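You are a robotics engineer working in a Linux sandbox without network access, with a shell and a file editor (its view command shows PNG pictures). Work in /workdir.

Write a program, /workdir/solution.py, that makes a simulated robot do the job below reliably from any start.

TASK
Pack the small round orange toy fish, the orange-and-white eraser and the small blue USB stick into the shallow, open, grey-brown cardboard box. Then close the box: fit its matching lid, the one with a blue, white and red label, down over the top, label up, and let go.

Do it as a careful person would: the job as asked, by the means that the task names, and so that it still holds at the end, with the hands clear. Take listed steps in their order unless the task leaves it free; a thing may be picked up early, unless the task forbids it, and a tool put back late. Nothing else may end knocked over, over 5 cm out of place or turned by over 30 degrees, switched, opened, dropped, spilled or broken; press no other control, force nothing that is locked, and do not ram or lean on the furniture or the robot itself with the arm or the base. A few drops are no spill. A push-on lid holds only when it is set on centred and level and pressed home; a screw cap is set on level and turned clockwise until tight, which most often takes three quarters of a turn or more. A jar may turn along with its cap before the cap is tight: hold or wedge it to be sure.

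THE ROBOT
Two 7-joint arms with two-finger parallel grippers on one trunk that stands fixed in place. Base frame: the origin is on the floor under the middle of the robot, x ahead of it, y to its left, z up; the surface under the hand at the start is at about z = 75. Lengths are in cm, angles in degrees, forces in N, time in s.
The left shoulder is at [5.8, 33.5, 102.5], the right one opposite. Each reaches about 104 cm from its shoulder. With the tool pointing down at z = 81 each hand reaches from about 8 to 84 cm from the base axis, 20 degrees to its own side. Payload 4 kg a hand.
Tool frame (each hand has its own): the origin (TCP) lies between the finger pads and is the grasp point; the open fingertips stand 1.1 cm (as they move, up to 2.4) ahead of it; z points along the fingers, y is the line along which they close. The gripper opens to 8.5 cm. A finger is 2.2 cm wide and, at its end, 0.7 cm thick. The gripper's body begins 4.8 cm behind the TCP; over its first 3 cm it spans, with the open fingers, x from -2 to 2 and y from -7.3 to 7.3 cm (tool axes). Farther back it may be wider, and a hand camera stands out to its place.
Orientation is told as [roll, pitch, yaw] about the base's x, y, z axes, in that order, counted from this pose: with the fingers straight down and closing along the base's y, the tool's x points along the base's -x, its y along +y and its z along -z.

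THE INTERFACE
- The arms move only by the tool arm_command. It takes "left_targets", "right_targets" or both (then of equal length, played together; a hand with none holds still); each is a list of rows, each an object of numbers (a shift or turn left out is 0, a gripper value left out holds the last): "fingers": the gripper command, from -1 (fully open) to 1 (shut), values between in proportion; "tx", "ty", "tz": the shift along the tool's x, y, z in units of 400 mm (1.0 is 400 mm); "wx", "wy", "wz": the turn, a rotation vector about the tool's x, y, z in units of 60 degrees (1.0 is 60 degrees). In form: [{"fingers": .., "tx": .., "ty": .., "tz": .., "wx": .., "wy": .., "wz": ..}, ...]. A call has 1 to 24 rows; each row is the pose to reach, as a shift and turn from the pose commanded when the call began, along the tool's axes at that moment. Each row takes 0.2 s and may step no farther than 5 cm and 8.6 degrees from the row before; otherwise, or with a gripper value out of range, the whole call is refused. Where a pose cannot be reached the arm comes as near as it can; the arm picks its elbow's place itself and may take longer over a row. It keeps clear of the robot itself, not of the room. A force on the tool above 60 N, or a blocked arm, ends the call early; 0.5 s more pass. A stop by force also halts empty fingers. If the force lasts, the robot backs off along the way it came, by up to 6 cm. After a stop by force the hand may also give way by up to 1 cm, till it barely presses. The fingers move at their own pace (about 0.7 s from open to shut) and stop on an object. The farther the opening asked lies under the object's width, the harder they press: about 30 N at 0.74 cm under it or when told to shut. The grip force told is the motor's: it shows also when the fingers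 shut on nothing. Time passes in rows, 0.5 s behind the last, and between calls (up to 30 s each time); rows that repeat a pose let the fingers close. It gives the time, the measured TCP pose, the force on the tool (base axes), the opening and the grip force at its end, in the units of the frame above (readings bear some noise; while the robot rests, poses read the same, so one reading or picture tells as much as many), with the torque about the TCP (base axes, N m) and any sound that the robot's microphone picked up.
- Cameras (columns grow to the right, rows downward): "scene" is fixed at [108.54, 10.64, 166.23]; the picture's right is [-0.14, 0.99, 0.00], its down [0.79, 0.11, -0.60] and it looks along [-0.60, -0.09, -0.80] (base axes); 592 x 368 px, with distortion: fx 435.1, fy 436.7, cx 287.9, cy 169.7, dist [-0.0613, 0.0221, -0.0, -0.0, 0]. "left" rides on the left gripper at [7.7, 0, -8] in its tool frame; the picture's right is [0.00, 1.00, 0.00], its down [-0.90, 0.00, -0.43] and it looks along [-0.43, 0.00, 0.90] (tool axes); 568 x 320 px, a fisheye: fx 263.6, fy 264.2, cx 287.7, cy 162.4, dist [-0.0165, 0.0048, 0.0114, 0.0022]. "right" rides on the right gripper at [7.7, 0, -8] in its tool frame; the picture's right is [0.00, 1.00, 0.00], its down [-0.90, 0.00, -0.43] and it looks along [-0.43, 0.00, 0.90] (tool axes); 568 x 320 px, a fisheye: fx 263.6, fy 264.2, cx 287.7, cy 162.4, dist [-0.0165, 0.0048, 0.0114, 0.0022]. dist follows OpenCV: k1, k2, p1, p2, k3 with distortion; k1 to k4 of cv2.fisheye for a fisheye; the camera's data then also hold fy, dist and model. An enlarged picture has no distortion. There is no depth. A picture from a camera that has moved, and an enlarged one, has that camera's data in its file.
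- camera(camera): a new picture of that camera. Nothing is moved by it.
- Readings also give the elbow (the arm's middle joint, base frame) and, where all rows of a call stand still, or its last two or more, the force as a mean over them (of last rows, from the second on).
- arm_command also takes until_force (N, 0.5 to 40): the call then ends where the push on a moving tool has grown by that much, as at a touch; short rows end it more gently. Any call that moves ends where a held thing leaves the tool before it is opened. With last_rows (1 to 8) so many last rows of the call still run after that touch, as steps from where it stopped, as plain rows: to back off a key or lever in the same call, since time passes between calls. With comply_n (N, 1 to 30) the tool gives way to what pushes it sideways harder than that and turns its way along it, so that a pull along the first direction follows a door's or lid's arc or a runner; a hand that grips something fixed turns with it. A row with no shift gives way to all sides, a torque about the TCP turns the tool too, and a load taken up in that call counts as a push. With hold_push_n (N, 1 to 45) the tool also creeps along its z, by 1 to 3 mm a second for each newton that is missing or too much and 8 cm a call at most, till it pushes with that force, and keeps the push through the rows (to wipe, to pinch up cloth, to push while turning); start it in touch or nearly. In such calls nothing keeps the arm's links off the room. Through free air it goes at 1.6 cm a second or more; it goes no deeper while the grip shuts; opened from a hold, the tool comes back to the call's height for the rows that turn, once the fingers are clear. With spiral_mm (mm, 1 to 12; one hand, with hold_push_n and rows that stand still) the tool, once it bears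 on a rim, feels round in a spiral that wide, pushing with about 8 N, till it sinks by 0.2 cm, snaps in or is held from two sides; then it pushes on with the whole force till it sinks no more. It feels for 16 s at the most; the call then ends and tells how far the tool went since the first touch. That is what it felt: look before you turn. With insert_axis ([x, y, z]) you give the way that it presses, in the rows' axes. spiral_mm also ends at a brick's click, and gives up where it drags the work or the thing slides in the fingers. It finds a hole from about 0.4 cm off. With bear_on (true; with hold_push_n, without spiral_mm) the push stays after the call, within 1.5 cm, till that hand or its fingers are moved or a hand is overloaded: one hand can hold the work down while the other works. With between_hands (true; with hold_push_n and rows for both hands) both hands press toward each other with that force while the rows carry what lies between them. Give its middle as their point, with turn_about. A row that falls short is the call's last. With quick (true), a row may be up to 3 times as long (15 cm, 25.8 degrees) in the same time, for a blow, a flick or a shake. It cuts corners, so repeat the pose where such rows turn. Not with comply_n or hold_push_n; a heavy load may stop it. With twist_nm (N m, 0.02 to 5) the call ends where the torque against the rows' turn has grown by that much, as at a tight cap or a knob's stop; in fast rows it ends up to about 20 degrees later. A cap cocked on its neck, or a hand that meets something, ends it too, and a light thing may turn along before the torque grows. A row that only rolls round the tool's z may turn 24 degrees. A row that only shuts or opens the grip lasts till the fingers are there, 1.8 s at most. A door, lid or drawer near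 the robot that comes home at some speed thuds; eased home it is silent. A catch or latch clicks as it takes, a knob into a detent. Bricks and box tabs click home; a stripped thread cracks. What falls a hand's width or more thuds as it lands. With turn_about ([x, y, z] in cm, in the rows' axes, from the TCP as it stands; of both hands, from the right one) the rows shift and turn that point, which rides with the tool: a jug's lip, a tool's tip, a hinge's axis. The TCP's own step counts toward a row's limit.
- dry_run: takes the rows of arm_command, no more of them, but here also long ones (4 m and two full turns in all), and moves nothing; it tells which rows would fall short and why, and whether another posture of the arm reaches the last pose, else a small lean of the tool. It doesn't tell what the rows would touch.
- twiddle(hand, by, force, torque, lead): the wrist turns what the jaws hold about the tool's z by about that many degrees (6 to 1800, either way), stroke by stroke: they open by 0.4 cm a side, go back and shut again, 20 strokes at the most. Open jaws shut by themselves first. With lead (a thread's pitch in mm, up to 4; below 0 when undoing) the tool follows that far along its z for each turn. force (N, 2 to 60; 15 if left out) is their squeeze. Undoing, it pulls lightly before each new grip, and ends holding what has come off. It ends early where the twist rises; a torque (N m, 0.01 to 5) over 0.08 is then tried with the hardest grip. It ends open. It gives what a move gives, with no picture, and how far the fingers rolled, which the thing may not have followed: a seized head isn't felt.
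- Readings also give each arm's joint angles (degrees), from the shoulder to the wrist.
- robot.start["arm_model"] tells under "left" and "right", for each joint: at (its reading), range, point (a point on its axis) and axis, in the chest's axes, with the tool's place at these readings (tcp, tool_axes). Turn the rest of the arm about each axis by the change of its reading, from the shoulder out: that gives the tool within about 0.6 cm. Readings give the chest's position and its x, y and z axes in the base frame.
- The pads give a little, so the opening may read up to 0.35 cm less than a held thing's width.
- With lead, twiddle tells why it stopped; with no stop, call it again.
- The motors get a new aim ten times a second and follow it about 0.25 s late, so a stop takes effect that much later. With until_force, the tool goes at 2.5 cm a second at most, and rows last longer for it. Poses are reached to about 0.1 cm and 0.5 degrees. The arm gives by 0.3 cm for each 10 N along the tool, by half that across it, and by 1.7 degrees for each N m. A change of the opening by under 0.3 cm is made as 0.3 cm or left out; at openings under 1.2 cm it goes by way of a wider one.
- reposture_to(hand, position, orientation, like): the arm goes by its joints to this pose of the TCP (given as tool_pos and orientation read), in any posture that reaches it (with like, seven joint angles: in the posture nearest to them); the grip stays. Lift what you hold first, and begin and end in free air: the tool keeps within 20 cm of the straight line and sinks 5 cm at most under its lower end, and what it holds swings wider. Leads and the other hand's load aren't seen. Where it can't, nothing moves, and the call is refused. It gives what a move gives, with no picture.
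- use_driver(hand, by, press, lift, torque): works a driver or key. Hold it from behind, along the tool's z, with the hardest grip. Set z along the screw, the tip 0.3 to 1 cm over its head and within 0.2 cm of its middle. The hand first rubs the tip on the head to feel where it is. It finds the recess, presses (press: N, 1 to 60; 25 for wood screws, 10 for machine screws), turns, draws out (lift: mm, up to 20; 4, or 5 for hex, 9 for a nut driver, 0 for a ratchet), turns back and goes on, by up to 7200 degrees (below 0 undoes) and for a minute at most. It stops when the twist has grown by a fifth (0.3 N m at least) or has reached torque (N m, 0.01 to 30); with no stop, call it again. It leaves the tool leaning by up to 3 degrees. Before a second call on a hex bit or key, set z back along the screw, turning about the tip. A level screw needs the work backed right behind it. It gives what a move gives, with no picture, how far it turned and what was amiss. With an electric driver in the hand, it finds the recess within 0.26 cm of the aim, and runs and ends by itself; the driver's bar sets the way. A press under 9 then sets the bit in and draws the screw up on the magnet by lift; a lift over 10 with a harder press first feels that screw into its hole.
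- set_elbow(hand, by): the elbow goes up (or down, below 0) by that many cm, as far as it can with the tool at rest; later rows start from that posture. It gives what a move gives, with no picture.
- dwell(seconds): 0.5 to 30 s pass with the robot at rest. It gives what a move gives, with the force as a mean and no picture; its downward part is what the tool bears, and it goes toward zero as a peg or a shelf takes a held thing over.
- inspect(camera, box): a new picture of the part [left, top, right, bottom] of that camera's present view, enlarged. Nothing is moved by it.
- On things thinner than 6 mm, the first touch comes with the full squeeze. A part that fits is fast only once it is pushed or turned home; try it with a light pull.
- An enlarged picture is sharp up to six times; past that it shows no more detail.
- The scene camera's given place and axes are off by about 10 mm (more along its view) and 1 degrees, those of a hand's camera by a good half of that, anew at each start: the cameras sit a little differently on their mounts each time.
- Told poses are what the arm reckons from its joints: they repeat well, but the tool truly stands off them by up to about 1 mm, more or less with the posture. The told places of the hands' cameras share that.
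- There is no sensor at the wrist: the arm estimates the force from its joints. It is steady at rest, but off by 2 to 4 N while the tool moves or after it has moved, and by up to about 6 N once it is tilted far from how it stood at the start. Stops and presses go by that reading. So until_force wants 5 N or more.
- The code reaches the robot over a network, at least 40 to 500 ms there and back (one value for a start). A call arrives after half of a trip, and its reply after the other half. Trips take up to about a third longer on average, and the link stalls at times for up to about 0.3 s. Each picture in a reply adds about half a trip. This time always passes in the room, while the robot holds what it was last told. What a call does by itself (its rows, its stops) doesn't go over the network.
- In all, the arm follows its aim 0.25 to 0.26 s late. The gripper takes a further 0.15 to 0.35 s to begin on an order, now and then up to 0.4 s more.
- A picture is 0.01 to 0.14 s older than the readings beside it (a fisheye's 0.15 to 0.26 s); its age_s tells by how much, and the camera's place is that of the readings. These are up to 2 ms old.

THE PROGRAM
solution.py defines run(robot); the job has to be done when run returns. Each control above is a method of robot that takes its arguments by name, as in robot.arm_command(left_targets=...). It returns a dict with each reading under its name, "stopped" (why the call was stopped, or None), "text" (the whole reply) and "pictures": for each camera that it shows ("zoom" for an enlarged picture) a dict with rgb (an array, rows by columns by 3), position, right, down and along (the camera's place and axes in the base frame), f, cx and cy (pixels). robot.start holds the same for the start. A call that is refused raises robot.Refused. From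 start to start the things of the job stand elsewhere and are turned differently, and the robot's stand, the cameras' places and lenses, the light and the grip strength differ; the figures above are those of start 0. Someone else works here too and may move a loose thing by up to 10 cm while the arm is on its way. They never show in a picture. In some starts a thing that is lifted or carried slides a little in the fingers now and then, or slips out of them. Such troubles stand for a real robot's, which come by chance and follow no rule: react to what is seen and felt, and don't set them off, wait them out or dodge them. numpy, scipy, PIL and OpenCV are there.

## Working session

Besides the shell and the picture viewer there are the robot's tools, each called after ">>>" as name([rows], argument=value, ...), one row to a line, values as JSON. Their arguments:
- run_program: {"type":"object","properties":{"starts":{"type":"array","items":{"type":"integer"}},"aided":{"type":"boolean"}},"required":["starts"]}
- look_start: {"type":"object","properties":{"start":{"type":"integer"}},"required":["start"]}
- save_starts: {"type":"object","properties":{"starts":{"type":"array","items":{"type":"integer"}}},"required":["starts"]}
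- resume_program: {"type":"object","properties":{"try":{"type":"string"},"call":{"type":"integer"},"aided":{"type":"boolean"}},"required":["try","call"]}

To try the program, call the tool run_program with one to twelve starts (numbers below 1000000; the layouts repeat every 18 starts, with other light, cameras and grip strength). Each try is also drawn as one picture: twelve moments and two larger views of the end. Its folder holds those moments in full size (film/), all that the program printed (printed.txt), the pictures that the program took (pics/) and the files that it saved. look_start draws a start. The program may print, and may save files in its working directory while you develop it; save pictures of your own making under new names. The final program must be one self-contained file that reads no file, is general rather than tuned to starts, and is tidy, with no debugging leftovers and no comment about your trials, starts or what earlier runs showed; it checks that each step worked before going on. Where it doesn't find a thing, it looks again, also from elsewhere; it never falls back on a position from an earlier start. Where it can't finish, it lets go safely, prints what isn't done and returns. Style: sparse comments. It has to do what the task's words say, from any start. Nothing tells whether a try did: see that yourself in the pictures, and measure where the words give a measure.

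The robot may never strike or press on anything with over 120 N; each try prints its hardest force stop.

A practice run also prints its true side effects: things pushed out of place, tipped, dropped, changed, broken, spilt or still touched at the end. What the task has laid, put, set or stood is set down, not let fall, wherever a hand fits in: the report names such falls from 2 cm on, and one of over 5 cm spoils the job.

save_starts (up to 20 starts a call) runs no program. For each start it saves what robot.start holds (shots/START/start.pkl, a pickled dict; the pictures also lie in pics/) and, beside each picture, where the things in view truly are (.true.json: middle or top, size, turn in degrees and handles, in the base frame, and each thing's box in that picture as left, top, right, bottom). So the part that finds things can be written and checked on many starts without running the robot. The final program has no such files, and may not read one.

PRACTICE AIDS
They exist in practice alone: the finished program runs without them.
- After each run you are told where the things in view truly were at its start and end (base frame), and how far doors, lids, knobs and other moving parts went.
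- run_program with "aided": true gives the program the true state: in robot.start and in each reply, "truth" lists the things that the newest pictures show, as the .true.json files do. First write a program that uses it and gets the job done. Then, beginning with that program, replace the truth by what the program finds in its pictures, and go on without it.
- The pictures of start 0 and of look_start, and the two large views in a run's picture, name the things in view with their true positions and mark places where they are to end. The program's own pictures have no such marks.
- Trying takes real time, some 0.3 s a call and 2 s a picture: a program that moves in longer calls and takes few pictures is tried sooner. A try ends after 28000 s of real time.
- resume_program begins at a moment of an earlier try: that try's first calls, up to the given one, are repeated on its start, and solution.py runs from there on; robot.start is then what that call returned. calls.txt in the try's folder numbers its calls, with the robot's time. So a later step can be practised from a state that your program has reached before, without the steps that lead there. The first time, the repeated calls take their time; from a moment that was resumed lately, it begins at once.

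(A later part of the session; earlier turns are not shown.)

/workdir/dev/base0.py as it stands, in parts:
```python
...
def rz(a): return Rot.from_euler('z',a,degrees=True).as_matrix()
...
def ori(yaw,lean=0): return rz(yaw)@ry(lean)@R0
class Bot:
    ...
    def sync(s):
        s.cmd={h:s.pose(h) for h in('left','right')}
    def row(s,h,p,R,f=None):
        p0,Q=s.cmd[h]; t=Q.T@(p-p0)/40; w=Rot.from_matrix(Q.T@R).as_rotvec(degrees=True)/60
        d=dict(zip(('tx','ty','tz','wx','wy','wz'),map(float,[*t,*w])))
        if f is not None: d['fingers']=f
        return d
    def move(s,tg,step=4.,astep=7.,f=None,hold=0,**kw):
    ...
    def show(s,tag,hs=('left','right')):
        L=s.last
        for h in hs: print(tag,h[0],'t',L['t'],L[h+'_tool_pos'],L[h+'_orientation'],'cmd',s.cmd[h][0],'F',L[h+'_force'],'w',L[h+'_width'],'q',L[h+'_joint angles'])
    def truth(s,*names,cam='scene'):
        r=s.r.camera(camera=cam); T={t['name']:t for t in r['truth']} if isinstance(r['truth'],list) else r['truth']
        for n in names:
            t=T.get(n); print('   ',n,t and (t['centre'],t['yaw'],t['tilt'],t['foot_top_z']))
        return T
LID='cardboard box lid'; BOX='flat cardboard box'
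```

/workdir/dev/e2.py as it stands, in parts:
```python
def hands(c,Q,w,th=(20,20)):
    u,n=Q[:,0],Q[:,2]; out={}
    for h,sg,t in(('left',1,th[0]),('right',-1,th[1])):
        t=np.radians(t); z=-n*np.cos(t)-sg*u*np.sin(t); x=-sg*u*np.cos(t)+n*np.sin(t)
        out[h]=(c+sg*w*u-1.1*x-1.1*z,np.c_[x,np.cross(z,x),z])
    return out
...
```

```bash
cd /workdir; head -c 4200 runs/003_start0/printed.txt; ls runs/003_start0/pics/*.png | xargs -n1 basename | tr '\n' ' '; cat > dev/mont.py <<'E'
import sys,cv2,numpy as np
out=sys.argv[1]; cols=int(sys.argv[2]); ims=[cv2.imread(f) for f in sys.argv[3:]]
W=max(i.shape[1] for i in ims); rows=[]
for k in range(0,len(ims),cols):
    r=ims[k:k+cols]; H=max(i.shape[0] for i in r); c=np.zeros((H,W*cols,3),np.uint8)
    for j,i in enumerate(r):
        c[:i.shape[0],j*W:j*W+i.shape[1]]=i; cv2.putText(c,'/'.join(sys.argv[3+k+j].split('/')[-3:]).replace('/pics','')[-30:],(j*W+3,12),0,0.4,(0,255,255),1)
    rows.append(c)
cv2.imwrite(out,np.vstack(rows))
E
cd runs/003_start0/pics; python3 ../../../dev/mont.py /workdir/view/a.png 2 $(ls 01[0-9]_left.png 01[0-9]_right.png 02[0-1]_left.png *_zoom.png| head -6)
```

```text
    cardboard box lid ([49.2, -36.7, 75.9], 107.0, 0, [75.0, 76.9])
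    flat cardboard box ([46.8, 3.4, 76.9], 107.0, 0, [75.0, 78.8])
    cardboard box lid ([49.2, -36.7, 75.9], 107.0, 0, [75.0, 76.9])
    flat cardboard box ([46.8, 3.4, 76.9], 107.0, 0, [75.0, 78.8])
above l t 12.6 [45.62, -24.82, 86.63] [0.0, 19.8, 107.0] cmd [ 45.57 -24.83  86.76] F [-0.5, -0.4, -0.8] w 8.51 q [48.8, 50.0, -7.6, 66.6, -1.3, 45.1, 21.0]
above r t 12.6 [52.85, -48.57, 86.79] [-0.2, 20.0, -72.8] cmd [ 52.83 -48.57  86.76] F [0.6, 0.4, -0.1] w 8.51 q [-43.4, 48.9, -31.3, 76.3, 7.5, 72.1, 123.2]
down l t 14.5 [45.56, -24.8, 76.79] [0.0, 20.0, 106.9] cmd [ 45.57 -24.83  76.76] F [1.3, -0.2, -0.5] w 8.51 q [49.1, 57.5, -6.8, 71.0, -2.5, 33.0, 23.2]
down r t 14.5 [52.82, -48.53, 76.74] [-0.3, 20.1, -72.8] cmd [ 52.83 -48.57  76.76] F [0.2, 1.4, -0.3] w 8.51 q [-42.6, 57.4, -29.0, 80.1, 10.5, 60.5, 124.0]
    cardboard box lid ([49.2, -36.7, 75.9], 107.0, 0, [75.0, 76.9])
sq0.30 l t 16.9 [45.92, -26.0, 76.72] [0.0, 20.0, 106.9] cmd [ 45.92 -25.98  76.76] F [0.2, 1.3, 0.0] w 8.51 q [49.8, 58.9, -6.5, 67.7, -2.5, 34.9, 22.7]
sq0.30 r t 16.9 [52.54, -47.44, 76.77] [-0.2, 20.0, -72.8] cmd [ 52.48 -47.42  76.76] F [0.7, 0.4, 0.1] w 8.51 q [-42.1, 56.7, -29.2, 82.0, 10.3, 59.1, 123.0]
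sq0.00 l t 18.5 [45.96, -26.26, 76.72] [0.0, 20.0, 106.9] cmd [ 46.01 -26.27  76.76] F [1.2, -0.6, -1.2] w 8.51 q [49.9, 59.1, -6.5, 67.0, -2.5, 35.2, 22.6]
sq0.00 r t 18.5 [52.4, -47.18, 76.76] [-0.2, 20.1, -72.8] cmd [ 52.39 -47.13  76.76] F [0.5, -0.3, 0.0] w 8.51 q [-42.0, 56.5, -29.3, 82.6, 10.3, 58.7, 122.8]
sq-0.15 l t 20.0 [46.02, -26.32, 76.73] [0.0, 20.0, 106.9] cmd [ 46.05 -26.41  76.76] F [0.5, 1.7, -1.2] w 8.51 q [50.0, 59.3, -6.4, 66.7, -2.4, 35.5, 22.5]
sq-0.15 r t 20.0 [52.38, -47.08, 76.75] [-0.2, 20.0, -72.8] cmd [ 52.35 -46.99  76.76] F [1.3, -2.8, -0.2] w 8.51 q [-41.9, 56.4, -29.3, 82.7, 10.3, 58.6, 122.7]
sq-0.30 l t 21.5 [46.05, -26.37, 76.73] [0.0, 19.9, 106.9] cmd [ 46.1  -26.55  76.76] F [0.5, 3.6, -0.5] w 8.51 q [50.1, 59.4, -6.4, 66.4, -2.4, 35.7, 22.4]
sq-0.30 r t 21.5 [52.38, -47.05, 76.79] [-0.2, 19.9, -72.8] cmd [ 52.3  -46.85  76.76] F [1.6, -4.1, -0.2] w 8.51 q [-41.9, 56.3, -29.2, 82.8, 10.3, 58.5, 122.6]
    cardboard box lid ([49.2, -36.7, 76.0], 107.0, 0, [75.0, 77.0])
lift l t 24.9 [46.08, -26.39, 84.69] [-0.1, 19.9, 106.9] cmd [ 46.1  -26.55  84.76] F [-0.5, 5.0, -1.0] w 8.51 q [50.1, 53.2, -6.4, 63.5, -2.1, 44.7, 21.2]
lift r t 24.9 [52.38, -47.03, 84.82] [-0.2, 19.8, -72.8] cmd [ 52.3  -46.85  84.76] F [1.5, -4.5, -1.5] w 8.51 q [-42.9, 49.2, -31.6, 80.3, 8.1, 67.7, 121.8]
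    cardboard box lid ([49.3, -36.7, 84.0], 107.0, 0, [83.0, 85.0])
    flat cardboard box ([46.8, 3.4, 76.9], 107.0, 0, [75.0, 78.8])
carry l t 29.7 [43.64, 13.7, 84.63] [-0.2, 19.9, 106.7] cmd [43.7  13.55 84.66] F [-0.7, 2.4, -1.4] w 8.51 q [-6.3, 29.9, -28.5, 120.0, -6.8, 21.8, 61.8]
carry r t 29.7 [49.92, -6.96, 84.63] [0.0, 19.7, -72.9] cmd [49.9  -6.75 84.66] F [1.1, -5.1, -0.5] w 8.51 q [-0.4, 43.8, -31.7, 92.8, 2.3, 45.9, 82.4]
    cardboard box lid ([46.8, 3.4, 83.9], 107.0, 1, [82.9, 85.0])
    flat cardboard box ([46.8, 3.4, 76.9], 107.0, 0, [75.0, 78.8])
z80.3 l t 32.6 [43.65, 13.75, 80.97] [-0.1, 19.9, 106.7] cmd [43.7  13.55 80.96] F [-0.8, 5.5, 0.4] w 8.51 q [-4.9, 35.0, -27.0, 121.8, -5.4, 15.1, 62.1]
z80.3 r t 32.6 [49.91, -6.92, 80.96] [0.0, 19.8, -72.9] cmd [49.9  -6.75 80.96] F [1.3, -4.5, 0.7] w 8.51 q [0.1, 47.3, -30.6, 94.3, 3.5, 41.0, 82.8]
    cardboard box lid ([46.8, 3.4, 80.2], 107.0, 1, [79.2, 81.3])
    flat cardboard box ([46.8, 3.4, 76.9], 107.0, 0, [75.0, 78.8])
z79.8 l t 34.5 [43.66, 13.68, 80.51] [-0.1, 19.9, 106.7] cmd [43.7  13.55 80.46] F [-0.9, 4.8, 1.2] w 8.51 q [-4.7, 35.7, -26.8, 121.9, -5.3, 14.4, 62.2]
z79.8 r t 34.5 [49.92, -6.92, 80.44] [0.0, 19.8, -72.9] cmd [49.9  -6.75 80.46] F [1.5, -4.2, 1.6] w 8.51 q [0.2, 47.9, -30.5, 94.4, 3.6, 40.5, 82.9]
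    cardboard box lid ([46.8, 3.4, 79.8], 107.0, 1, [78.7, 80.8])
    flat cardboard box ([46.8, 3.4, 76.9], 107.0, 0, [75.0, 78.8])
z79.3 l t 36.3 [43.68, 13.69, 80.07] [0.0, 20.0, 106.7] cmd [43.7  13.55 79.96] F [-1.7, 4.0, 4.2] w 8.51 q [-4.8, 36.4, -26.8, 122.0, -5.000_left.png 000_right.png 000_scene.png 001_scene.png 006_scene.png 011_scene.png 017_scene.png 018_left.png 019_right.png 021_scene.png 023_left.png 024_zoom.png 027_left.png 029_left.png 032_left.png 034_left.png 036_left.png 039_left.png 041_left.png 043_left.png 044_zoom.png ls: cannot access '02[0-1]_left.png': No such file or directory
```

View /workdir/view/a.png

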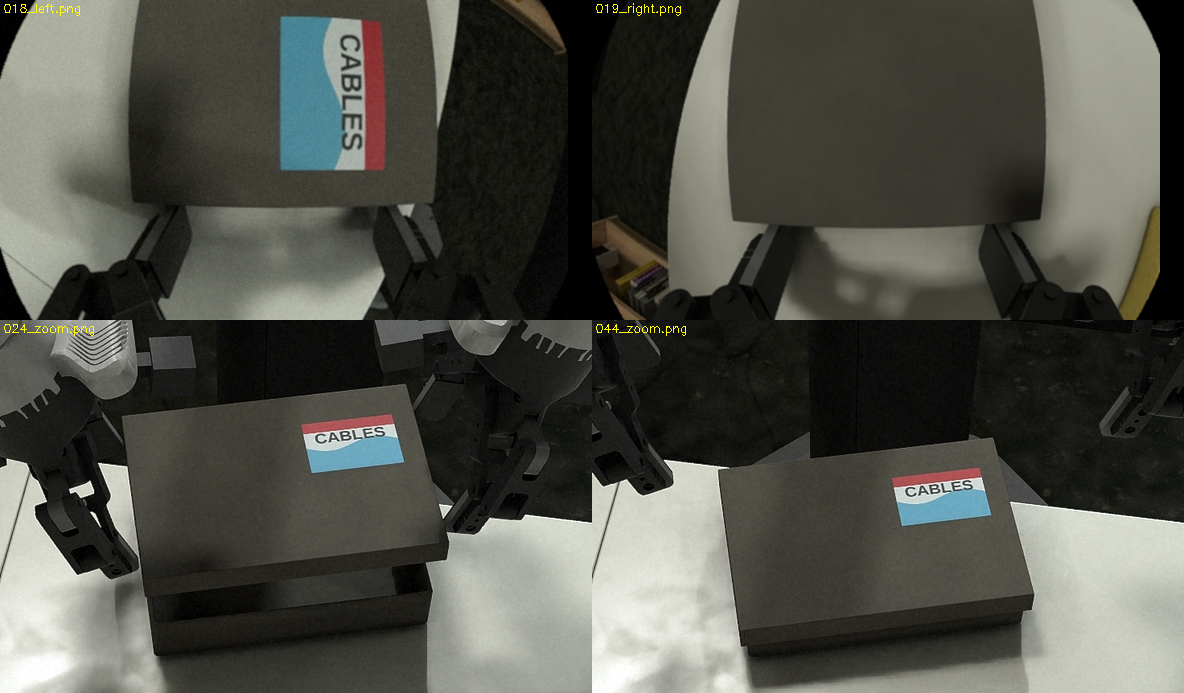

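```bash
cd /workdir; cat > dev/e3.py <<'E'
def run(robot):
    b=Bot(robot)
    def lid():
        T=b.truth(LID); return np.array(T[LID]['centre']),T[LID]['yaw']
    def press(p,yaw,F=8):
        b.move({'right':([p[0],p[1],80],ori(yaw))})
        b.move({'right':([p[0],p[1],77.7],ori(yaw))},step=0.8,hold=2); b.show('press',['right'])
    def up():
        p,R=b.cmd['right']; b.move({'right':(p+[0,0,4],R)})
    c,y=lid(); b.move({'right':([c[0],c[1],84],ori(-73))})
    c,y=lid(); yaw=y%180-180
    press(c,yaw); p,R=b.cmd['right']
    b.move({'right':(p,rz(-30)@R)},astep=3); b.show('twist centre',['right']); lid(); up()
    for a,d in((-40,[0,0,0]),(40,[0,0,0]),(-30,[3,8,0]),(30,[0,5,0])):
        c,y=lid(); yaw=y%180-180; u=rz(y%180)[:,0]
        press(c+8.1*u,yaw); p,R=b.cmd['right']
        b.move({'right':(p+d,rz(a)@R)},astep=3,step=1); b.show('twist end %d'%a,['right']); print('    expect',p+d-8.1*rz(a)@u,y+a); lid(); up()
    b.move({'right':([50,-40,95],ori(-45))})
    # fingertip geometry
    for f in(-1,-0.5,-0.2,0.1,0.4,1):
        b.move({'left':([50,35,80],ori(20))},f=f,hold=3)
        b.move({'left':([50,35,75],ori(20))},step=0.3,until_force=5); b.show('tip %.1f'%f,['left'])
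    b.move({'left':([50,35,90],ori(20))},f=-1)
    T=b.truth()
    for n in('toy fish','eraser','usb stick'):
        c=np.array(T[n]['centre']); b.move({'left':([c[0]+5,c[1],86],ori(0))}); r=robot.camera(camera='left')
        robot.inspect(camera='left',box=[228,40,348,160])
E
cat dev/base0.py dev/e3.py > solution.py
```

```text
(no output)
```

>>> run_program(starts=[6], aided=true)

```text
start 6: the program ran to its end; ended at 86 s after 56 calls; force stops 0; side effects: none; picture: runs/004_start6/film.png
truly, at the start (base frame, cm): toy fish middle [63.5, 24.8, 76.5], turned -15.0 degrees; flat cardboard box middle [59.4, -16.4, 76.9], turned 83.0 degrees; eraser middle [55.6, 11.5, 75.6], turned -10.0 degrees; usb stick middle [77.1, 28.3, 75.4], turned -70.0 degrees; cardboard box lid middle [51.4, -60.3, 75.9], turned 107.0 degrees; spare power adapter middle [62.0, 18.0, 77.6], turned -90.0 degrees; patch lead plug middle [74.7, 19.8, 75.5], turned -171.0 degrees; patch lead middle [74.3, 7.9, 75.3]; cassette middle [76.5, -15.0, 75.6], turned -87.0 degrees
truly, at the end (base frame, cm): toy fish middle [63.5, 24.8, 76.5], turned -15.0 degrees; flat cardboard box middle [59.4, -16.4, 76.9], turned 83.0 degrees; eraser middle [55.6, 11.5, 75.6], turned -10.0 degrees; usb stick middle [77.1, 28.3, 75.4], turned -70.0 degrees; cardboard box lid middle [59.5, -53.8, 75.9], turned 102.0 degrees; patch lead plug middle [74.7, 19.8, 75.5], turned -171.0 degrees; patch lead plug middle [87.2, 30.2, 75.5], turned -81.0 degrees; cassette middle [89.0, 19.5, 75.6], turned -82.0 degrees; recorder record key middle [80.5, 8.4, 80.6], slid to -0.0 (shut 0.0, open 0.3); spare power adapter middle [62.0, 18.0, 77.6], turned -90.0 degrees; recorder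 play key middle [80.5, 5.7, 80.6], slid to -0.0 (shut 0.0, open 0.3); patch lead middle [74.3, 7.9, 75.3]; recorder rewind key middle [80.5, 3.0, 80.6], slid to -0.0 (shut 0.0, open 0.3); music sheet middle [88.0, 43.5, 75.0], its own corners [[79.4, 53.1, 75.0], [76.1, 38.6, 75.0], [96.6, 33.9, 75.1], [99.9, 48.3, 75.1]], 100% lying open; patch lead middle [98.4, 30.9, 75.3]; recorder lid middle [87.7, 3.0, 80.8], turned to -0.0 degrees (shut 0.0, open 95.0)
truly, parts that move: notebook cover turns from 0 (shut) to 178 (open) degrees: -0 at the start, -0 to -0 on the way, -0 at the end; recorder record key slides from 0 (shut) to 3 (open) mm: -0 at the start, -0 to -0 on the way, -0 at the end; recorder play key slides from 0 (shut) to 3 (open) mm: -0 at the start, -0 to -0 on the way, -0 at the end; recorder rewind key slides from 0 (shut) to 3 (open) mm: -0 at the start, -0 to -0 on the way, -0 at the end; recorder forward key slides from 0 (shut) to 3 (open) mm: -0 at the start, -0 to -0 on the way, -0 at the end; recorder lid turns from 0 (shut) to 95 (open) degrees: -0 at the start, -0 to -0 on the way, -0 at the end; recorder stop key slides from 0 (shut) to 3 (open) mm: -0 at the start, -0 to -0 on the way, -0 at the end
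cardboard box lid ([55.9, -58.3, 75.9], 78.0, 0, [75.0, 76.9])
    cardboard box lid ([55.9, -58.3, 75.9], 78.0, 0, [75.0, 76.9])
press r t 39.5 [57.65, -50.44, 77.95] [0.0, -0.2, -101.9] cmd [ 57.58 -50.38  77.7 ] F [-1.4, 1.0, 6.5] w 8.56 q [-39.9, 55.9, -39.9, 83.5, 40.4, 55.5, 67.2]
twist end 30 r t 42.5 [57.61, -45.47, 77.96] [0.0, -0.3, -71.9] cmd [ 57.58 -45.38  77.7 ] F [0.2, 0.3, 4.5] w 8.52 q [-38.1, 56.7, -45.5, 86.8, 46.2, 56.4, 87.1]
    expect [ 60.09 -53.08  77.7 ] 108.0
    cardboard box lid ([59.5, -53.8, 75.9], 102.0, 0, [75.0, 76.9])
STOP stopped in row 15 (left hand): the force on the tool changed by as much as was asked; the commanded pose now lies on the row's line, as far along as the tool got
tip -1.0 l t 52.6 [49.99, 34.98, 76.08] [0.0, -0.2, 20.0] cmd [49.99 34.98 76.08] F [-1.7, -1.5, 0.1] w 8.52 q [-18.9, 44.6, -24.3, 107.1, 30.5, 34.7, 135.4]
STOP stopped in row 13 (left hand): the force on the tool changed by as much as was asked; the commanded pose now lies on the row's line, as far along as the tool got
tip -0.5 l t 57.5 [50.0, 35.09, 76.79] [0.0, 0.3, 20.0] cmd [50.   35.09 76.79] F [0.7, -0.8, -0.4] w 6.44 q [-19.9, 44.2, -25.6, 106.4, 30.1, 36.5, 135.9]
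STOP stopped in row 12 (left hand): the force on the tool changed by as much as was asked; the commanded pose now lies on the row's line, as far along as the tool got
tip -0.2 l t 62.1 [50.03, 34.88, 77.07] [0.0, -0.1, 20.0] cmd [50.03 34.88 77.07] F [-2.3, -0.9, 0.6] w 5.12 q [-19.8, 43.7, -25.8, 106.7, 30.6, 36.5, 135.1]
STOP stopped in row 11 (left hand): the force on the tool changed by as much as was asked; the commanded pose now lies on the row's line, as far along as the tool got
tip 0.1 l t 66.6 [49.96, 35.03, 77.27] [0.0, -0.1, 20.0] cmd [49.96 35.03 77.27] F [-1.6, 0.7, 0.4] w 3.84 q [-20.3, 43.6, -26.3, 106.7, 30.8, 36.9, 135.1]
STOP stopped in row 11 (left hand): the force on the tool changed by as much as was asked; the commanded pose now lies on the row's line, as far along as the tool got
tip 0.4 l t 71.1 [49.97, 35.03, 77.38] [0.0, -0.1, 20.0] cmd [49.97 35.03 77.38] F [-1.8, -0.7, 0.3] w 2.56 q [-20.6, 43.5, -26.8, 106.6, 31.0, 37.1, 134.9]
STOP stopped in row 11 (left hand): the force on the tool changed by as much as was asked; the commanded pose now lies on the row's line, as far along as the tool got
tip 1.0 l t 75.5 [50.11, 35.0, 77.39] [0.0, 0.1, 19.9] cmd [50.11 35.   77.39] F [-1.8, -0.1, 1.1] w 0.0 q [-20.7, 43.8, -27.1, 106.2, 31.1, 37.6, 134.9]
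```

```bash
cd /workdir; head -c 2600 runs/004_start6/printed.txt | cut -c1-130; cd runs/004_start6/pics; python3 ../../../dev/mont.py /workdir/view/a.png 3 $(ls *_zoom.png) $(ls *_left.png | tail -3)
```

```text
    cardboard box lid ([51.4, -60.3, 75.9], 107.0, 0, [75.0, 76.9])
    cardboard box lid ([56.1, -65.5, 75.9], 106.0, 0, [75.0, 76.9])
press r t 6.7 [56.11, -65.54, 77.96] [-0.1, 0.1, -73.9] cmd [ 56.1 -65.5  77.7] F [-1.9, 1.8, 5.4] w 8.56 q [-53.4, 63.0, -45.6, 6
twist centre r t 9.6 [56.11, -65.57, 77.97] [0.0, -0.2, -104.1] cmd [ 56.1 -65.5  77.7] F [-0.8, 0.2, 6.2] w 8.52 q [-51.3, 61.1, 
    cardboard box lid ([56.5, -65.9, 75.9], 106.0, 0, [75.0, 76.9])
    cardboard box lid ([56.5, -65.9, 75.9], 106.0, 0, [75.0, 76.9])
press r t 14.6 [54.3, -58.1, 77.95] [-0.1, -0.2, -74.0] cmd [ 54.27 -58.11  77.7 ] F [0.8, 0.3, 4.0] w 8.52 q [-51.6, 58.3, -46.3,
twist end -40 r t 18.2 [54.31, -58.13, 77.94] [0.1, -0.3, -113.7] cmd [ 54.27 -58.11  77.7 ] F [-0.4, 1.1, 5.0] w 8.52 q [-47.9, 5
    expect [ 50.97 -65.51  77.7 ] 66.0
    cardboard box lid ([55.8, -65.8, 75.9], 101.0, 0, [75.0, 76.9])
    cardboard box lid ([55.8, -65.8, 75.9], 101.0, 0, [75.0, 76.9])
press r t 23.4 [54.29, -57.84, 77.95] [-0.1, 0.0, -79.2] cmd [ 54.25 -57.85  77.7 ] F [-1.1, 1.2, 5.1] w 8.56 q [-50.8, 57.6, -44.
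twist end 40 r t 27.1 [54.24, -57.82, 77.85] [-0.5, 0.0, -39.0] cmd [ 54.25 -57.85  77.7 ] F [0.2, 1.2, 5.5] w 8.56 q [-53.9, 61.2
    expect [ 60.55 -62.95  77.7 ] 141.0
    cardboard box lid ([57.0, -66.2, 75.9], 106.0, 0, [75.0, 76.9])
    cardboard box lid ([57.0, -66.2, 75.9], 106.0, 0, [75.0, 76.9])
press r t 32.3 [54.8, -58.45, 77.95] [-0.1, 0.0, -73.8] cmd [ 54.77 -58.41  77.7 ] F [0.0, 0.3, 4.8] w 8.56 q [-51.3, 58.9, -46.4,
twist end -30 r t 35.1 [57.8, -50.46, 77.95] [0.0, -0.2, -103.7] cmd [ 57.77 -50.41  77.7 ] F [-1.8, 0.2, 5.9] w 8.52 q [-39.3, 55
    expect [ 55.81 -58.27  77.7 ] 76.0
    cardboard box lid ([55.9, -58.3, 75.9], 78.0, 0, [75.0, 76.9])
    cardboard box lid ([55.9, -58.3, 75.9], 78.0, 0, [75.0, 76.9])
press r t 39.5 [57.65, -50.44, 77.95] [0.0, -0.2, -101.9] cmd [ 57.58 -50.38  77.7 ] F [-1.4, 1.0, 6.5] w 8.56 q [-39.9, 55.9, -39
twist end 30 r t 42.5 [57.61, -45.47, 77.96] [0.0, -0.3, -71.9] cmd [ 57.58 -45.38  77.7 ] F [0.2, 0.3, 4.5] w 8.52 q [-38.1, 56.7
    expect [ 60.09 -53.08  77.7 ] 108.0
    cardboard box lid ([59.5, -53.8, 75.9], 102.0, 0, [75.0, 76.9])
STOP stopped in row 15 (left hand): the force on the tool changed by as much as was asked; the co
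```

View /workdir/view/a.png

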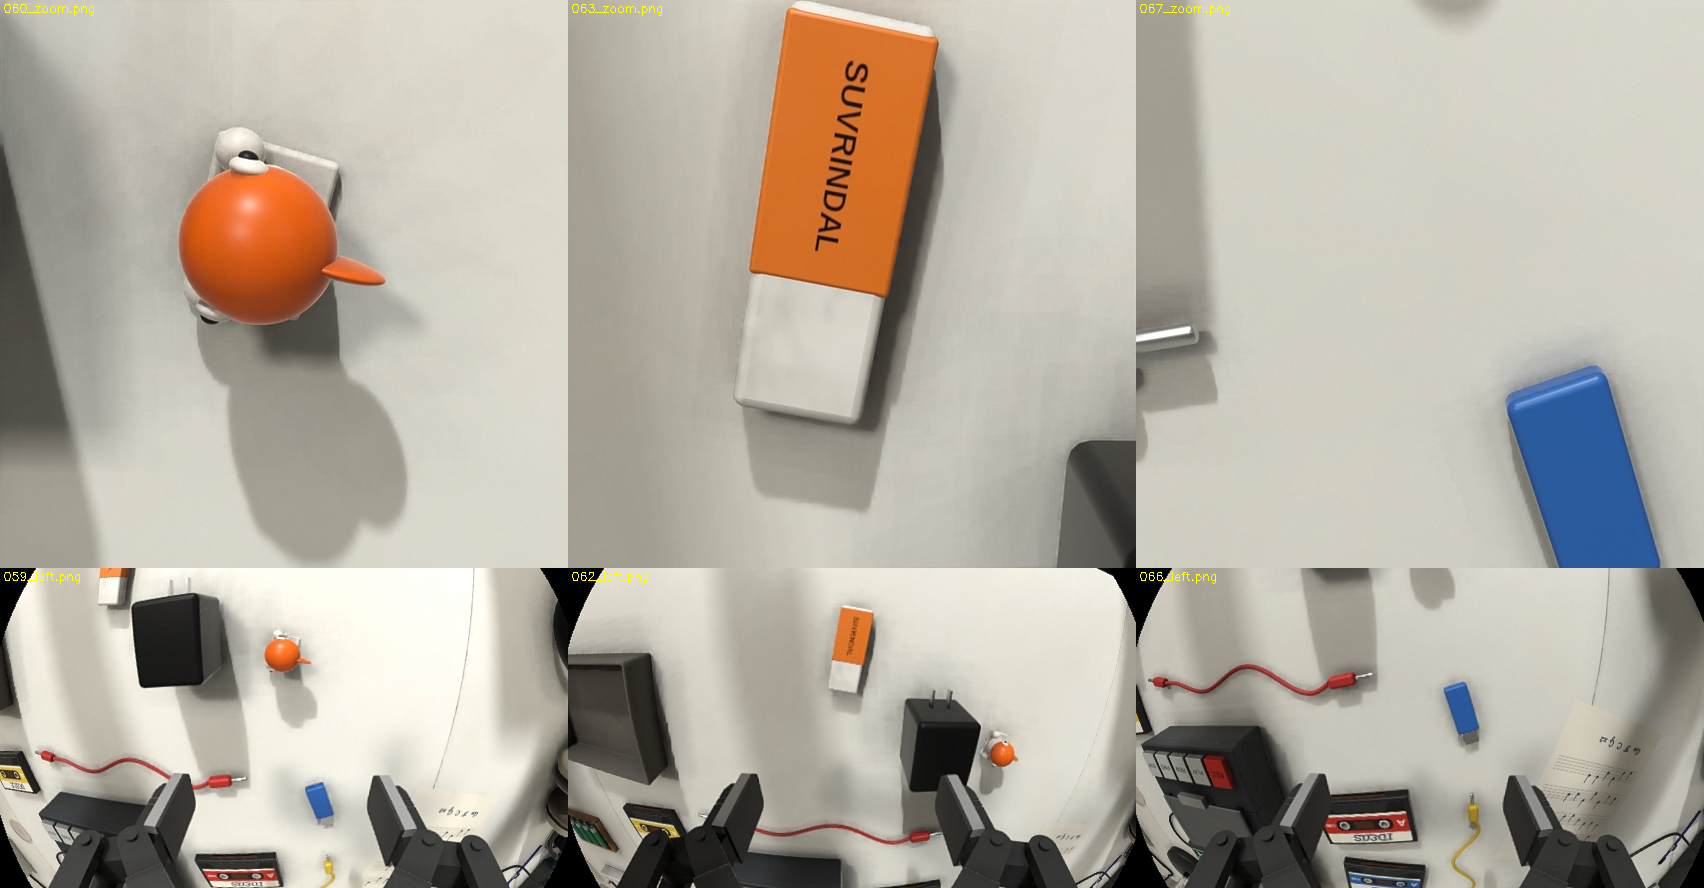

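```bash
cd /workdir; sed -n 1,6p dev/e2.py > dev/hands0.py; cat > dev/e4.py <<'E'
def play(b,h,path,**kw):
    for k in range(0,len(path),24):
        ch=path[k:k+24]
        b.last=b.r.arm_command(**{h+'_targets':[b.row(h,*q) for q in ch]},**kw); b.cmd[h]=ch[-1]
        if b.last['stopped']: print(b.last['stopped']); b.sync(); return
def run(robot):
    b=Bot(robot)
    def lid():
        T=b.truth(LID); return np.array(T[LID]['centre']),T[LID]['yaw']
    def press(p,yaw,F=8):
        b.move({'right':([p[0],p[1],80],ori(yaw))})
        b.move({'right':([p[0],p[1],77.65],ori(yaw))},step=0.8,hold=2)
    def up():
        p,R=b.cmd['right']; b.move({'right':(p+[0,0,4],R)})
    c,y=lid(); b.move({'right':([c[0],c[1],84],ori(-73))})
    for a,rad,dpl in((-45,1.2,15),(45,1.2,11.25),(-45,0.8,7.5),(45,1.2,22.5)):
        c,y=lid(); press(c,-90-a/2); p,R=b.cmd['right']; n=int(round(abs(a)/dpl))*6
        path=[(p+rad*np.array([np.cos(i*np.pi/3),np.sin(i*np.pi/3),0]),rz(a*i/n)@R) for i in range(n+1)]+[(p,rz(a)@R)]
        play(b,'right',path); print('wobble',a,rad,dpl,b.last['right_force']); lid(); up()
    b.move({'right':([50,-40,95],ori(-45))})
    H=hands(np.array([50,-10,88.]),rz(90),10)
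    b.move({'right':H['right']}); b.move({'left':H['left']})
    first=True
    for c in([52,-10],[46,4],[58,0],[50,-30],[57,-28],[50,-42],[57,-42]):
      for w in(6.5,9.5):
        s=''
        for phi in range(15,181,15):
            H=hands(np.array([*c,77.]),rz(phi),w); M=hands(np.array([(c[0]+50)/2,(c[1]-10)/2,83.]),rz((phi+90)/2),w+1)
            r=robot.dry_run(**{h+'_targets':[b.row(h,*M[h]),b.row(h,*H[h])] for h in H})
            txt=r['text']
            if first: print(r); first=False
            open('dry.txt','a').write(f'{c} {w} {phi}: {txt}\n')
E
cat dev/base0.py dev/hands0.py dev/e4.py > solution.py
```

```text
(no output)
```

>>> run_program(starts=[8], aided=true)

```text
start 8: the program ran to its end; ended at 110 s after 199 calls; force stops 0; side effects: none; picture: runs/005_start8/film.png
truly, at the start (base frame, cm): toy fish middle [54.8, 31.0, 76.5], turned -122.0 degrees; flat cardboard box middle [58.3, -0.6, 76.9], turned 79.0 degrees; eraser middle [58.3, 13.3, 75.6], turned -30.0 degrees; usb stick middle [72.1, 33.3, 75.4], turned -70.0 degrees; cardboard box lid middle [54.3, -45.2, 75.9], turned 46.0 degrees; spare power adapter middle [57.0, 23.0, 77.6], turned -90.0 degrees; patch lead plug middle [69.7, 24.8, 75.5], turned -171.0 degrees; cassette middle [71.5, -10.0, 75.6], turned -87.0 degrees; patch lead plug middle [68.1, 0.7, 75.5], turned -11.0 degrees; recorder record key middle [75.5, 13.4, 80.6], slid to -0.0 (shut 0.0, open 0.3); patch lead middle [69.3, 12.9, 75.3]; recorder stop key middle [75.5, 2.6, 80.6], slid to -0.0 (shut 0.0, open 0.3); recorder play key middle [75.5, 10.7, 80.6], slid to -0.0 (shut 0.0, open 0.3); recorder forward key middle [75.5, 5.3, 80.6], slid to -0.0 (shut 0.0, open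 0.3); recorder rewind key middle [75.5, 8.0, 80.6], slid to -0.0 (shut 0.0, open 0.3)
truly, at the end (base frame, cm): toy fish middle [54.8, 31.0, 76.5], turned -122.0 degrees; flat cardboard box middle [58.3, -0.6, 76.9], turned 79.0 degrees; eraser middle [58.3, 13.3, 75.6], turned -30.0 degrees; usb stick middle [72.1, 33.3, 75.4], turned -70.0 degrees; cardboard box lid middle [55.4, -45.4, 75.9], turned 47.0 degrees; patch lead plug middle [68.1, 0.7, 75.5], turned -11.0 degrees; spare power adapter middle [57.0, 23.0, 77.6], turned -90.0 degrees; patch lead middle [69.3, 12.9, 75.3]; recorder stop key middle [75.5, 2.6, 80.6], slid to -0.0 (shut 0.0, open 0.3); recorder forward key middle [75.5, 5.3, 80.6], slid to -0.0 (shut 0.0, open 0.3); recorder rewind key middle [75.5, 8.0, 80.6], slid to -0.0 (shut 0.0, open 0.3); cassette middle [71.5, -10.0, 75.6], turned -87.0 degrees; recorder play key middle [75.5, 10.7, 80.6], slid to -0.0 (shut 0.0, open 0.3); recorder record key middle [75.5, 13.4, 80.6], slid to -0.0 (shut 0.0, open 0.3); rechargeable battery middle [78.0, -29.3, 76.1], turned -90.0 degrees; tape head middle [79.9, 8.0, 79.9], slid to -0.0 (shut 0.0, open 0.3)
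truly, parts that move: recorder record key slides from 0 (shut) to 3 (open) mm: -0 at the start, -0 to -0 on the way, -0 at the end; recorder stop key slides from 0 (shut) to 3 (open) mm: -0 at the start, -0 to -0 on the way, -0 at the end; recorder play key slides from 0 (shut) to 3 (open) mm: -0 at the start, -0 to -0 on the way, -0 at the end; recorder forward key slides from 0 (shut) to 3 (open) mm: -0 at the start, -0 to -0 on the way, -0 at the end; recorder rewind key slides from 0 (shut) to 3 (open) mm: -0 at the start, -0 to -0 on the way, -0 at the end; notebook cover turns from 0 (shut) to 178 (open) degrees: -0 at the start, -0 to -0 on the way, -0 at the end; tape head slides from 0 (shut) to 3 (open) mm: -0 at the start, -0 to -0 on the way, -0 at the end
ed by [-7.0, -13.0, 4.0] degrees about the base axes)', 'truth': [{'name': 'toy fish', 'centre': [54.8, 31.0, 76.5], 'size': [2.9, 2.4, 3.0], 'yaw': -122.0, 'tilt': 0, 'foot_top_z': [75.0, 78.0]}, {'name': 'flat cardboard box', 'centre': [58.3, -0.6, 76.9], 'size': [18.2, 12.2, 3.8], 'yaw': 79.0, 'tilt': 0, 'foot_top_z': [75.0, 78.8]}, {'name': 'eraser', 'centre': [58.3, 13.3, 75.6], 'size': [6.2, 2.2, 1.2], 'yaw': -30.0, 'tilt': 0, 'foot_top_z': [75.0, 76.2]}, {'name': 'usb stick', 'centre': [72.1, 33.3, 75.4], 'size': [1.8, 0.8, 4.0], 'yaw': -70.0, 'tilt': 90, 'foot_top_z': [75.0, 75.8]}, {'name': 'cardboard box lid', 'centre': [55.4, -45.4, 75.9], 'size': [19.0, 13.0, 1.9], 'yaw': 47.0, 'tilt': 0, 'foot_top_z': [75.0, 76.9]}, {'name': 'patch lead plug', 'centre': [68.1, 0.7, 75.5], 'size': [1.0, 1.0, 3.6], 'yaw': -11.0, 'tilt': 90, 'foot_top_z': [75.0, 76.0]}, {'name': 'spare power adapter', 'centre': [57.0, 23.0, 77.6], 'size': [4.5, 5.5, 5.2], 'yaw': -90.0, 'tilt': 0, 'foot_top_z': [75.0, 80.2]}, {'name':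 'patch lead', 'centre': [69.3, 12.9, 75.3], 'corners': [[70.0, 23.0, 75.5], [70.0, 23.0, 75.5], [68.5, 2.5, 75.5], [68.5, 2.5, 75.5]], 'top_z': 75.5}, {'name': 'recorder stop key', 'centre': [75.5, 2.6, 80.6], 'handles': [[75.5, 2.6, 80.9]], 'moves': 'slides', 'axis': [0.0, 0.0, -1.0], 'now': -0.0, 'shut_open': [0.0, 0.3]}, {'name': 'recorder forward key', 'centre': [75.5, 5.3, 80.6], 'handles': [[75.5, 5.3, 80.9]], 'moves': 'slides', 'axis': [0.0, 0.0, -1.0], 'now': -0.0, 'shut_open': [0.0, 0.3]}, {'name': 'recorder rewind key', 'centre': [75.5, 8.0, 80.6], 'handles': [[75.5, 8.0, 80.9]], 'moves': 'slides', 'axis': [0.0, 0.0, -1.0], 'now': -0.0, 'shut_open': [0.0, 0.3]}, {'name': 'cassette', 'centre': [71.5, -10.0, 75.6], 'size': [10.0, 6.4, 1.2], 'yaw': -87.0, 'tilt': 0, 'foot_top_z': [75.0, 76.2]}, {'name': 'recorder play key', 'centre': [75.5, 10.7, 80.6], 'handles': [[75.5, 10.7, 80.9]], 'moves': 'slides', 'axis': [0.0, 0.0, -1.0], 'now': -0.0, 'shut_open': [0.0, 0.3]}, {'name': 'recorder record key', 'centre': [75.5, 13.4, 80.6], 'handles': [[75.5, 13.4, 80.9]], 'moves': 'slides', 'axis': [0.0, 0.0, -1.0], 'now': -0.0, 'shut_open': [0.0, 0.3]}, {'name': 'rechargeable battery', 'centre': [78.0, -29.3, 76.1], 'size': [1.4, 5.0, 1.5], 'yaw': -90.0, 'tilt': 15, 'foot_top_z': [75.2, 77.0]}, {'name': 'rechargeable battery', 'centre': [78.0, -31.9, 76.1], 'size': [1.4, 5.0, 1.5], 'yaw': -90.0, 'tilt': 15, 'foot_top_z': [75.2, 77.0]}], 'pictures': {}}
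```

```bash
cd /workdir; cut -c1-400 runs/005_start8/printed.txt | head -20; find runs/005_start8 -name dry.txt; python3 - <<'E'
import re,glob
t=open(glob.glob('/workdir/runs/005_start8/**/dry.txt',recursive=True)[0]).read()
ent=re.split(r'\n(?=\[\d+, -?\d+\] )',t)
cur=None
for e in ent:
    k,v=e.split(':',1); key=k.rsplit(' ',1)[0]
    if key!=cur: print(); print(key.ljust(16),end=''); cur=key
    tag='ok' if 'short' not in v else ('L' if 'left' in v else '')+('R' if 'right' in v else '')+('c' if 'itself' in v or 'other' in v.replace('another','').replace('other posture','') else '')
    print(k.rsplit(' ',1)[1]+':'+tag,end=' ')
print()
for i in (0,1,3,5,10,11,12,23): print(ent[i][:500])
E
```

```text
    cardboard box lid ([54.3, -45.2, 75.9], 46.0, 0, [75.0, 76.9])
    cardboard box lid ([54.3, -45.2, 75.9], 46.0, 0, [75.0, 76.9])
wobble -45 1.2 15 [2.1, -1.8, 3.3]
    cardboard box lid ([54.6, -45.0, 75.9], 3.0, 0, [75.0, 76.9])
    cardboard box lid ([54.5, -45.0, 75.9], 3.0, 0, [75.0, 76.9])
wobble 45 1.2 11.25 [3.1, -1.9, 4.6]
    cardboard box lid ([54.6, -45.1, 75.9], 46.0, 0, [75.0, 76.9])
    cardboard box lid ([54.6, -45.1, 75.9], 46.0, 0, [75.0, 76.9])
wobble -45 0.8 7.5 [2.5, -2.8, 5.6]
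    cardboard box lid ([55.1, -45.1, 75.9], 8.0, 0, [75.0, 76.9])
    cardboard box lid ([55.1, -45.1, 75.9], 8.0, 0, [75.0, 76.9])
wobble 45 1.2 22.5 [3.1, -1.1, 4.4]
    cardboard box lid ([55.5, -45.4, 75.9], 47.0, 0, [75.0, 76.9])
{'stopped': None, 'text': 'left hand would fall short: row 2 (row 2: joint 4 at its end (1 is at the shoulder); short by 0.8 cm and 3.0 degrees; no clear posture reaches the last pose from here; it does with the tool turned by [-7.0, -13.0, 4.0] degrees about the base axes)', 'left hand would fall short': 'row 2 (row 2: joint 4 at its end (1 is at the shoulder); short by 0.8 cm and 3.0 degrees; no
runs/005_start8/dry.txt

[52, -10] 6.5   15:L 30:ok 45:ok 60:ok 75:ok 90:ok 105:ok 120:ok 135:ok 150:ok 165:ok 180:ok 
[52, -10] 9.5   15:L 30:ok 45:ok 60:ok 75:ok 90:ok 105:ok 120:ok 135:ok 150:ok 165:ok 180:ok 
[46, 4] 6.5     15:ok 30:ok 45:ok 60:ok 75:ok 90:ok 105:ok 120:ok 135:ok 150:ok 165:ok 180:ok 
[46, 4] 9.5     15:ok 30:ok 45:ok 60:ok 75:ok 90:ok 105:ok 120:ok 135:ok 150:ok 165:ok 180:ok 
[58, 0] 6.5     15:L 30:ok 45:ok 60:ok 75:ok 90:ok 105:ok 120:ok 135:ok 150:ok 165:R 180:R 
[58, 0] 9.5     15:L 30:L 45:ok 60:ok 75:ok 90:ok 105:ok 120:ok 135:ok 150:R 165:R 180:R 
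[50, -30] 6.5   15:L 30:L 45:L 60:ok 75:ok 90:ok 105:ok 120:ok 135:ok 150:ok 165:ok 180:ok 
[50, -30] 9.5   15:L 30:L 45:L 60:ok 75:ok 90:ok 105:ok 120:ok 135:ok 150:ok 165:ok 180:Lc 
[57, -28] 6.5   15:L 30:L 45:L 60:L 75:ok 90:ok 105:ok 120:ok 135:ok 150:ok 165:ok 180:ok 
[57, -28] 9.5   15:L 30:L 45:L 60:L 75:ok 90:ok 105:ok 120:ok 135:ok 150:ok 165:ok 180:Lc 
[50, -42] 6.5   15:L 30:L 45:L 60:L 75:L 90:ok 105:ok 120:ok 135:ok 150:ok 165:L 180:L 
[50, -42] 9.5   15:L 30:L 45:L 60:L 75:ok 90:ok 105:ok 120:ok 135:ok 150:ok 165:Lc 180:LRc 
[57, -42] 6.5   15:L 30:L 45:L 60:L 75:L 90:L 105:ok 120:ok 135:ok 150:L 165:L 180:L 
[57, -42] 9.5   15:L 30:L 45:L 60:L 75:L 90:ok 105:ok 120:ok 135:ok 150:ok 165:Lc 180:LRc 
[52, -10] 6.5 15: left hand would fall short: row 2 (row 2: joint 4 at its end (1 is at the shoulder); short by 0.8 cm and 3.0 degrees; no clear posture reaches the last pose from here; it does with the tool turned by [-7.0, -13.0, 4.0] degrees about the base axes)
[52, -10] 6.5 30: every row is in reach
[52, -10] 6.5 60: every row is in reach
[52, -10] 6.5 90: every row is in reach
[52, -10] 6.5 165: every row is in reach
[52, -10] 6.5 180: every row is in reach
[52, -10] 9.5 15: left hand would fall short: row 2 (row 2: joint 4 at its end (1 is at the shoulder); short by 2.6 cm and 9.0 degrees; no clear posture reaches the last pose from here; it does with the tool turned by [-27.0, -7.0, 10.0] degrees about the base axes)
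[52, -10] 9.5 180: every row is in reach
```

>>> save_starts(starts=[18,19,20,21,22,23,24,25,26,27,28,29,30,31,32,33,34,35,40,50])

```text
shots/18: start.pkl, pics/000_scene.true.json, pics/000_right.true.json, pics/000_left.true.json
shots/19: start.pkl, pics/000_scene.true.json, pics/000_right.true.json, pics/000_left.true.json
shots/20: start.pkl, pics/000_scene.true.json, pics/000_right.true.json, pics/000_left.true.json
shots/21: start.pkl, pics/000_scene.true.json, pics/000_right.true.json, pics/000_left.true.json
shots/22: start.pkl, pics/000_scene.true.json, pics/000_right.true.json, pics/000_left.true.json
shots/23: start.pkl, pics/000_scene.true.json, pics/000_right.true.json, pics/000_left.true.json
shots/24: start.pkl, pics/000_scene.true.json, pics/000_right.true.json, pics/000_left.true.json
shots/25: start.pkl, pics/000_scene.true.json, pics/000_right.true.json, pics/000_left.true.json
shots/26: start.pkl, pics/000_scene.true.json, pics/000_right.true.json, pics/000_left.true.json
shots/27: start.pkl, pics/000_scene.true.json, pics/000_right.true.json, pics/000_left.true.json
shots/28: start.pkl, pics/000_scene.true.json, pics/000_right.true.json, pics/000_left.true.json
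shots/29: start.pkl, pics/000_scene.true.json, pics/000_right.true.json, pics/000_left.true.json
shots/30: start.pkl, pics/000_scene.true.json, pics/000_right.true.json, pics/000_left.true.json
shots/31: start.pkl, pics/000_scene.true.json, pics/000_right.true.json, pics/000_left.true.json
shots/32: start.pkl, pics/000_scene.true.json, pics/000_right.true.json, pics/000_left.true.json
shots/33: start.pkl, pics/000_scene.true.json, pics/000_right.true.json, pics/000_left.true.json
shots/34: start.pkl, pics/000_scene.true.json, pics/000_right.true.json, pics/000_left.true.json
shots/35: start.pkl, pics/000_scene.true.json, pics/000_right.true.json, pics/000_left.true.json
shots/40: start.pkl, pics/000_scene.true.json, pics/000_right.true.json, pics/000_left.true.json
shots/50: start.pkl, pics/000_scene.true.json, pics/000_right.true.json, pics/000_left.true.json
```

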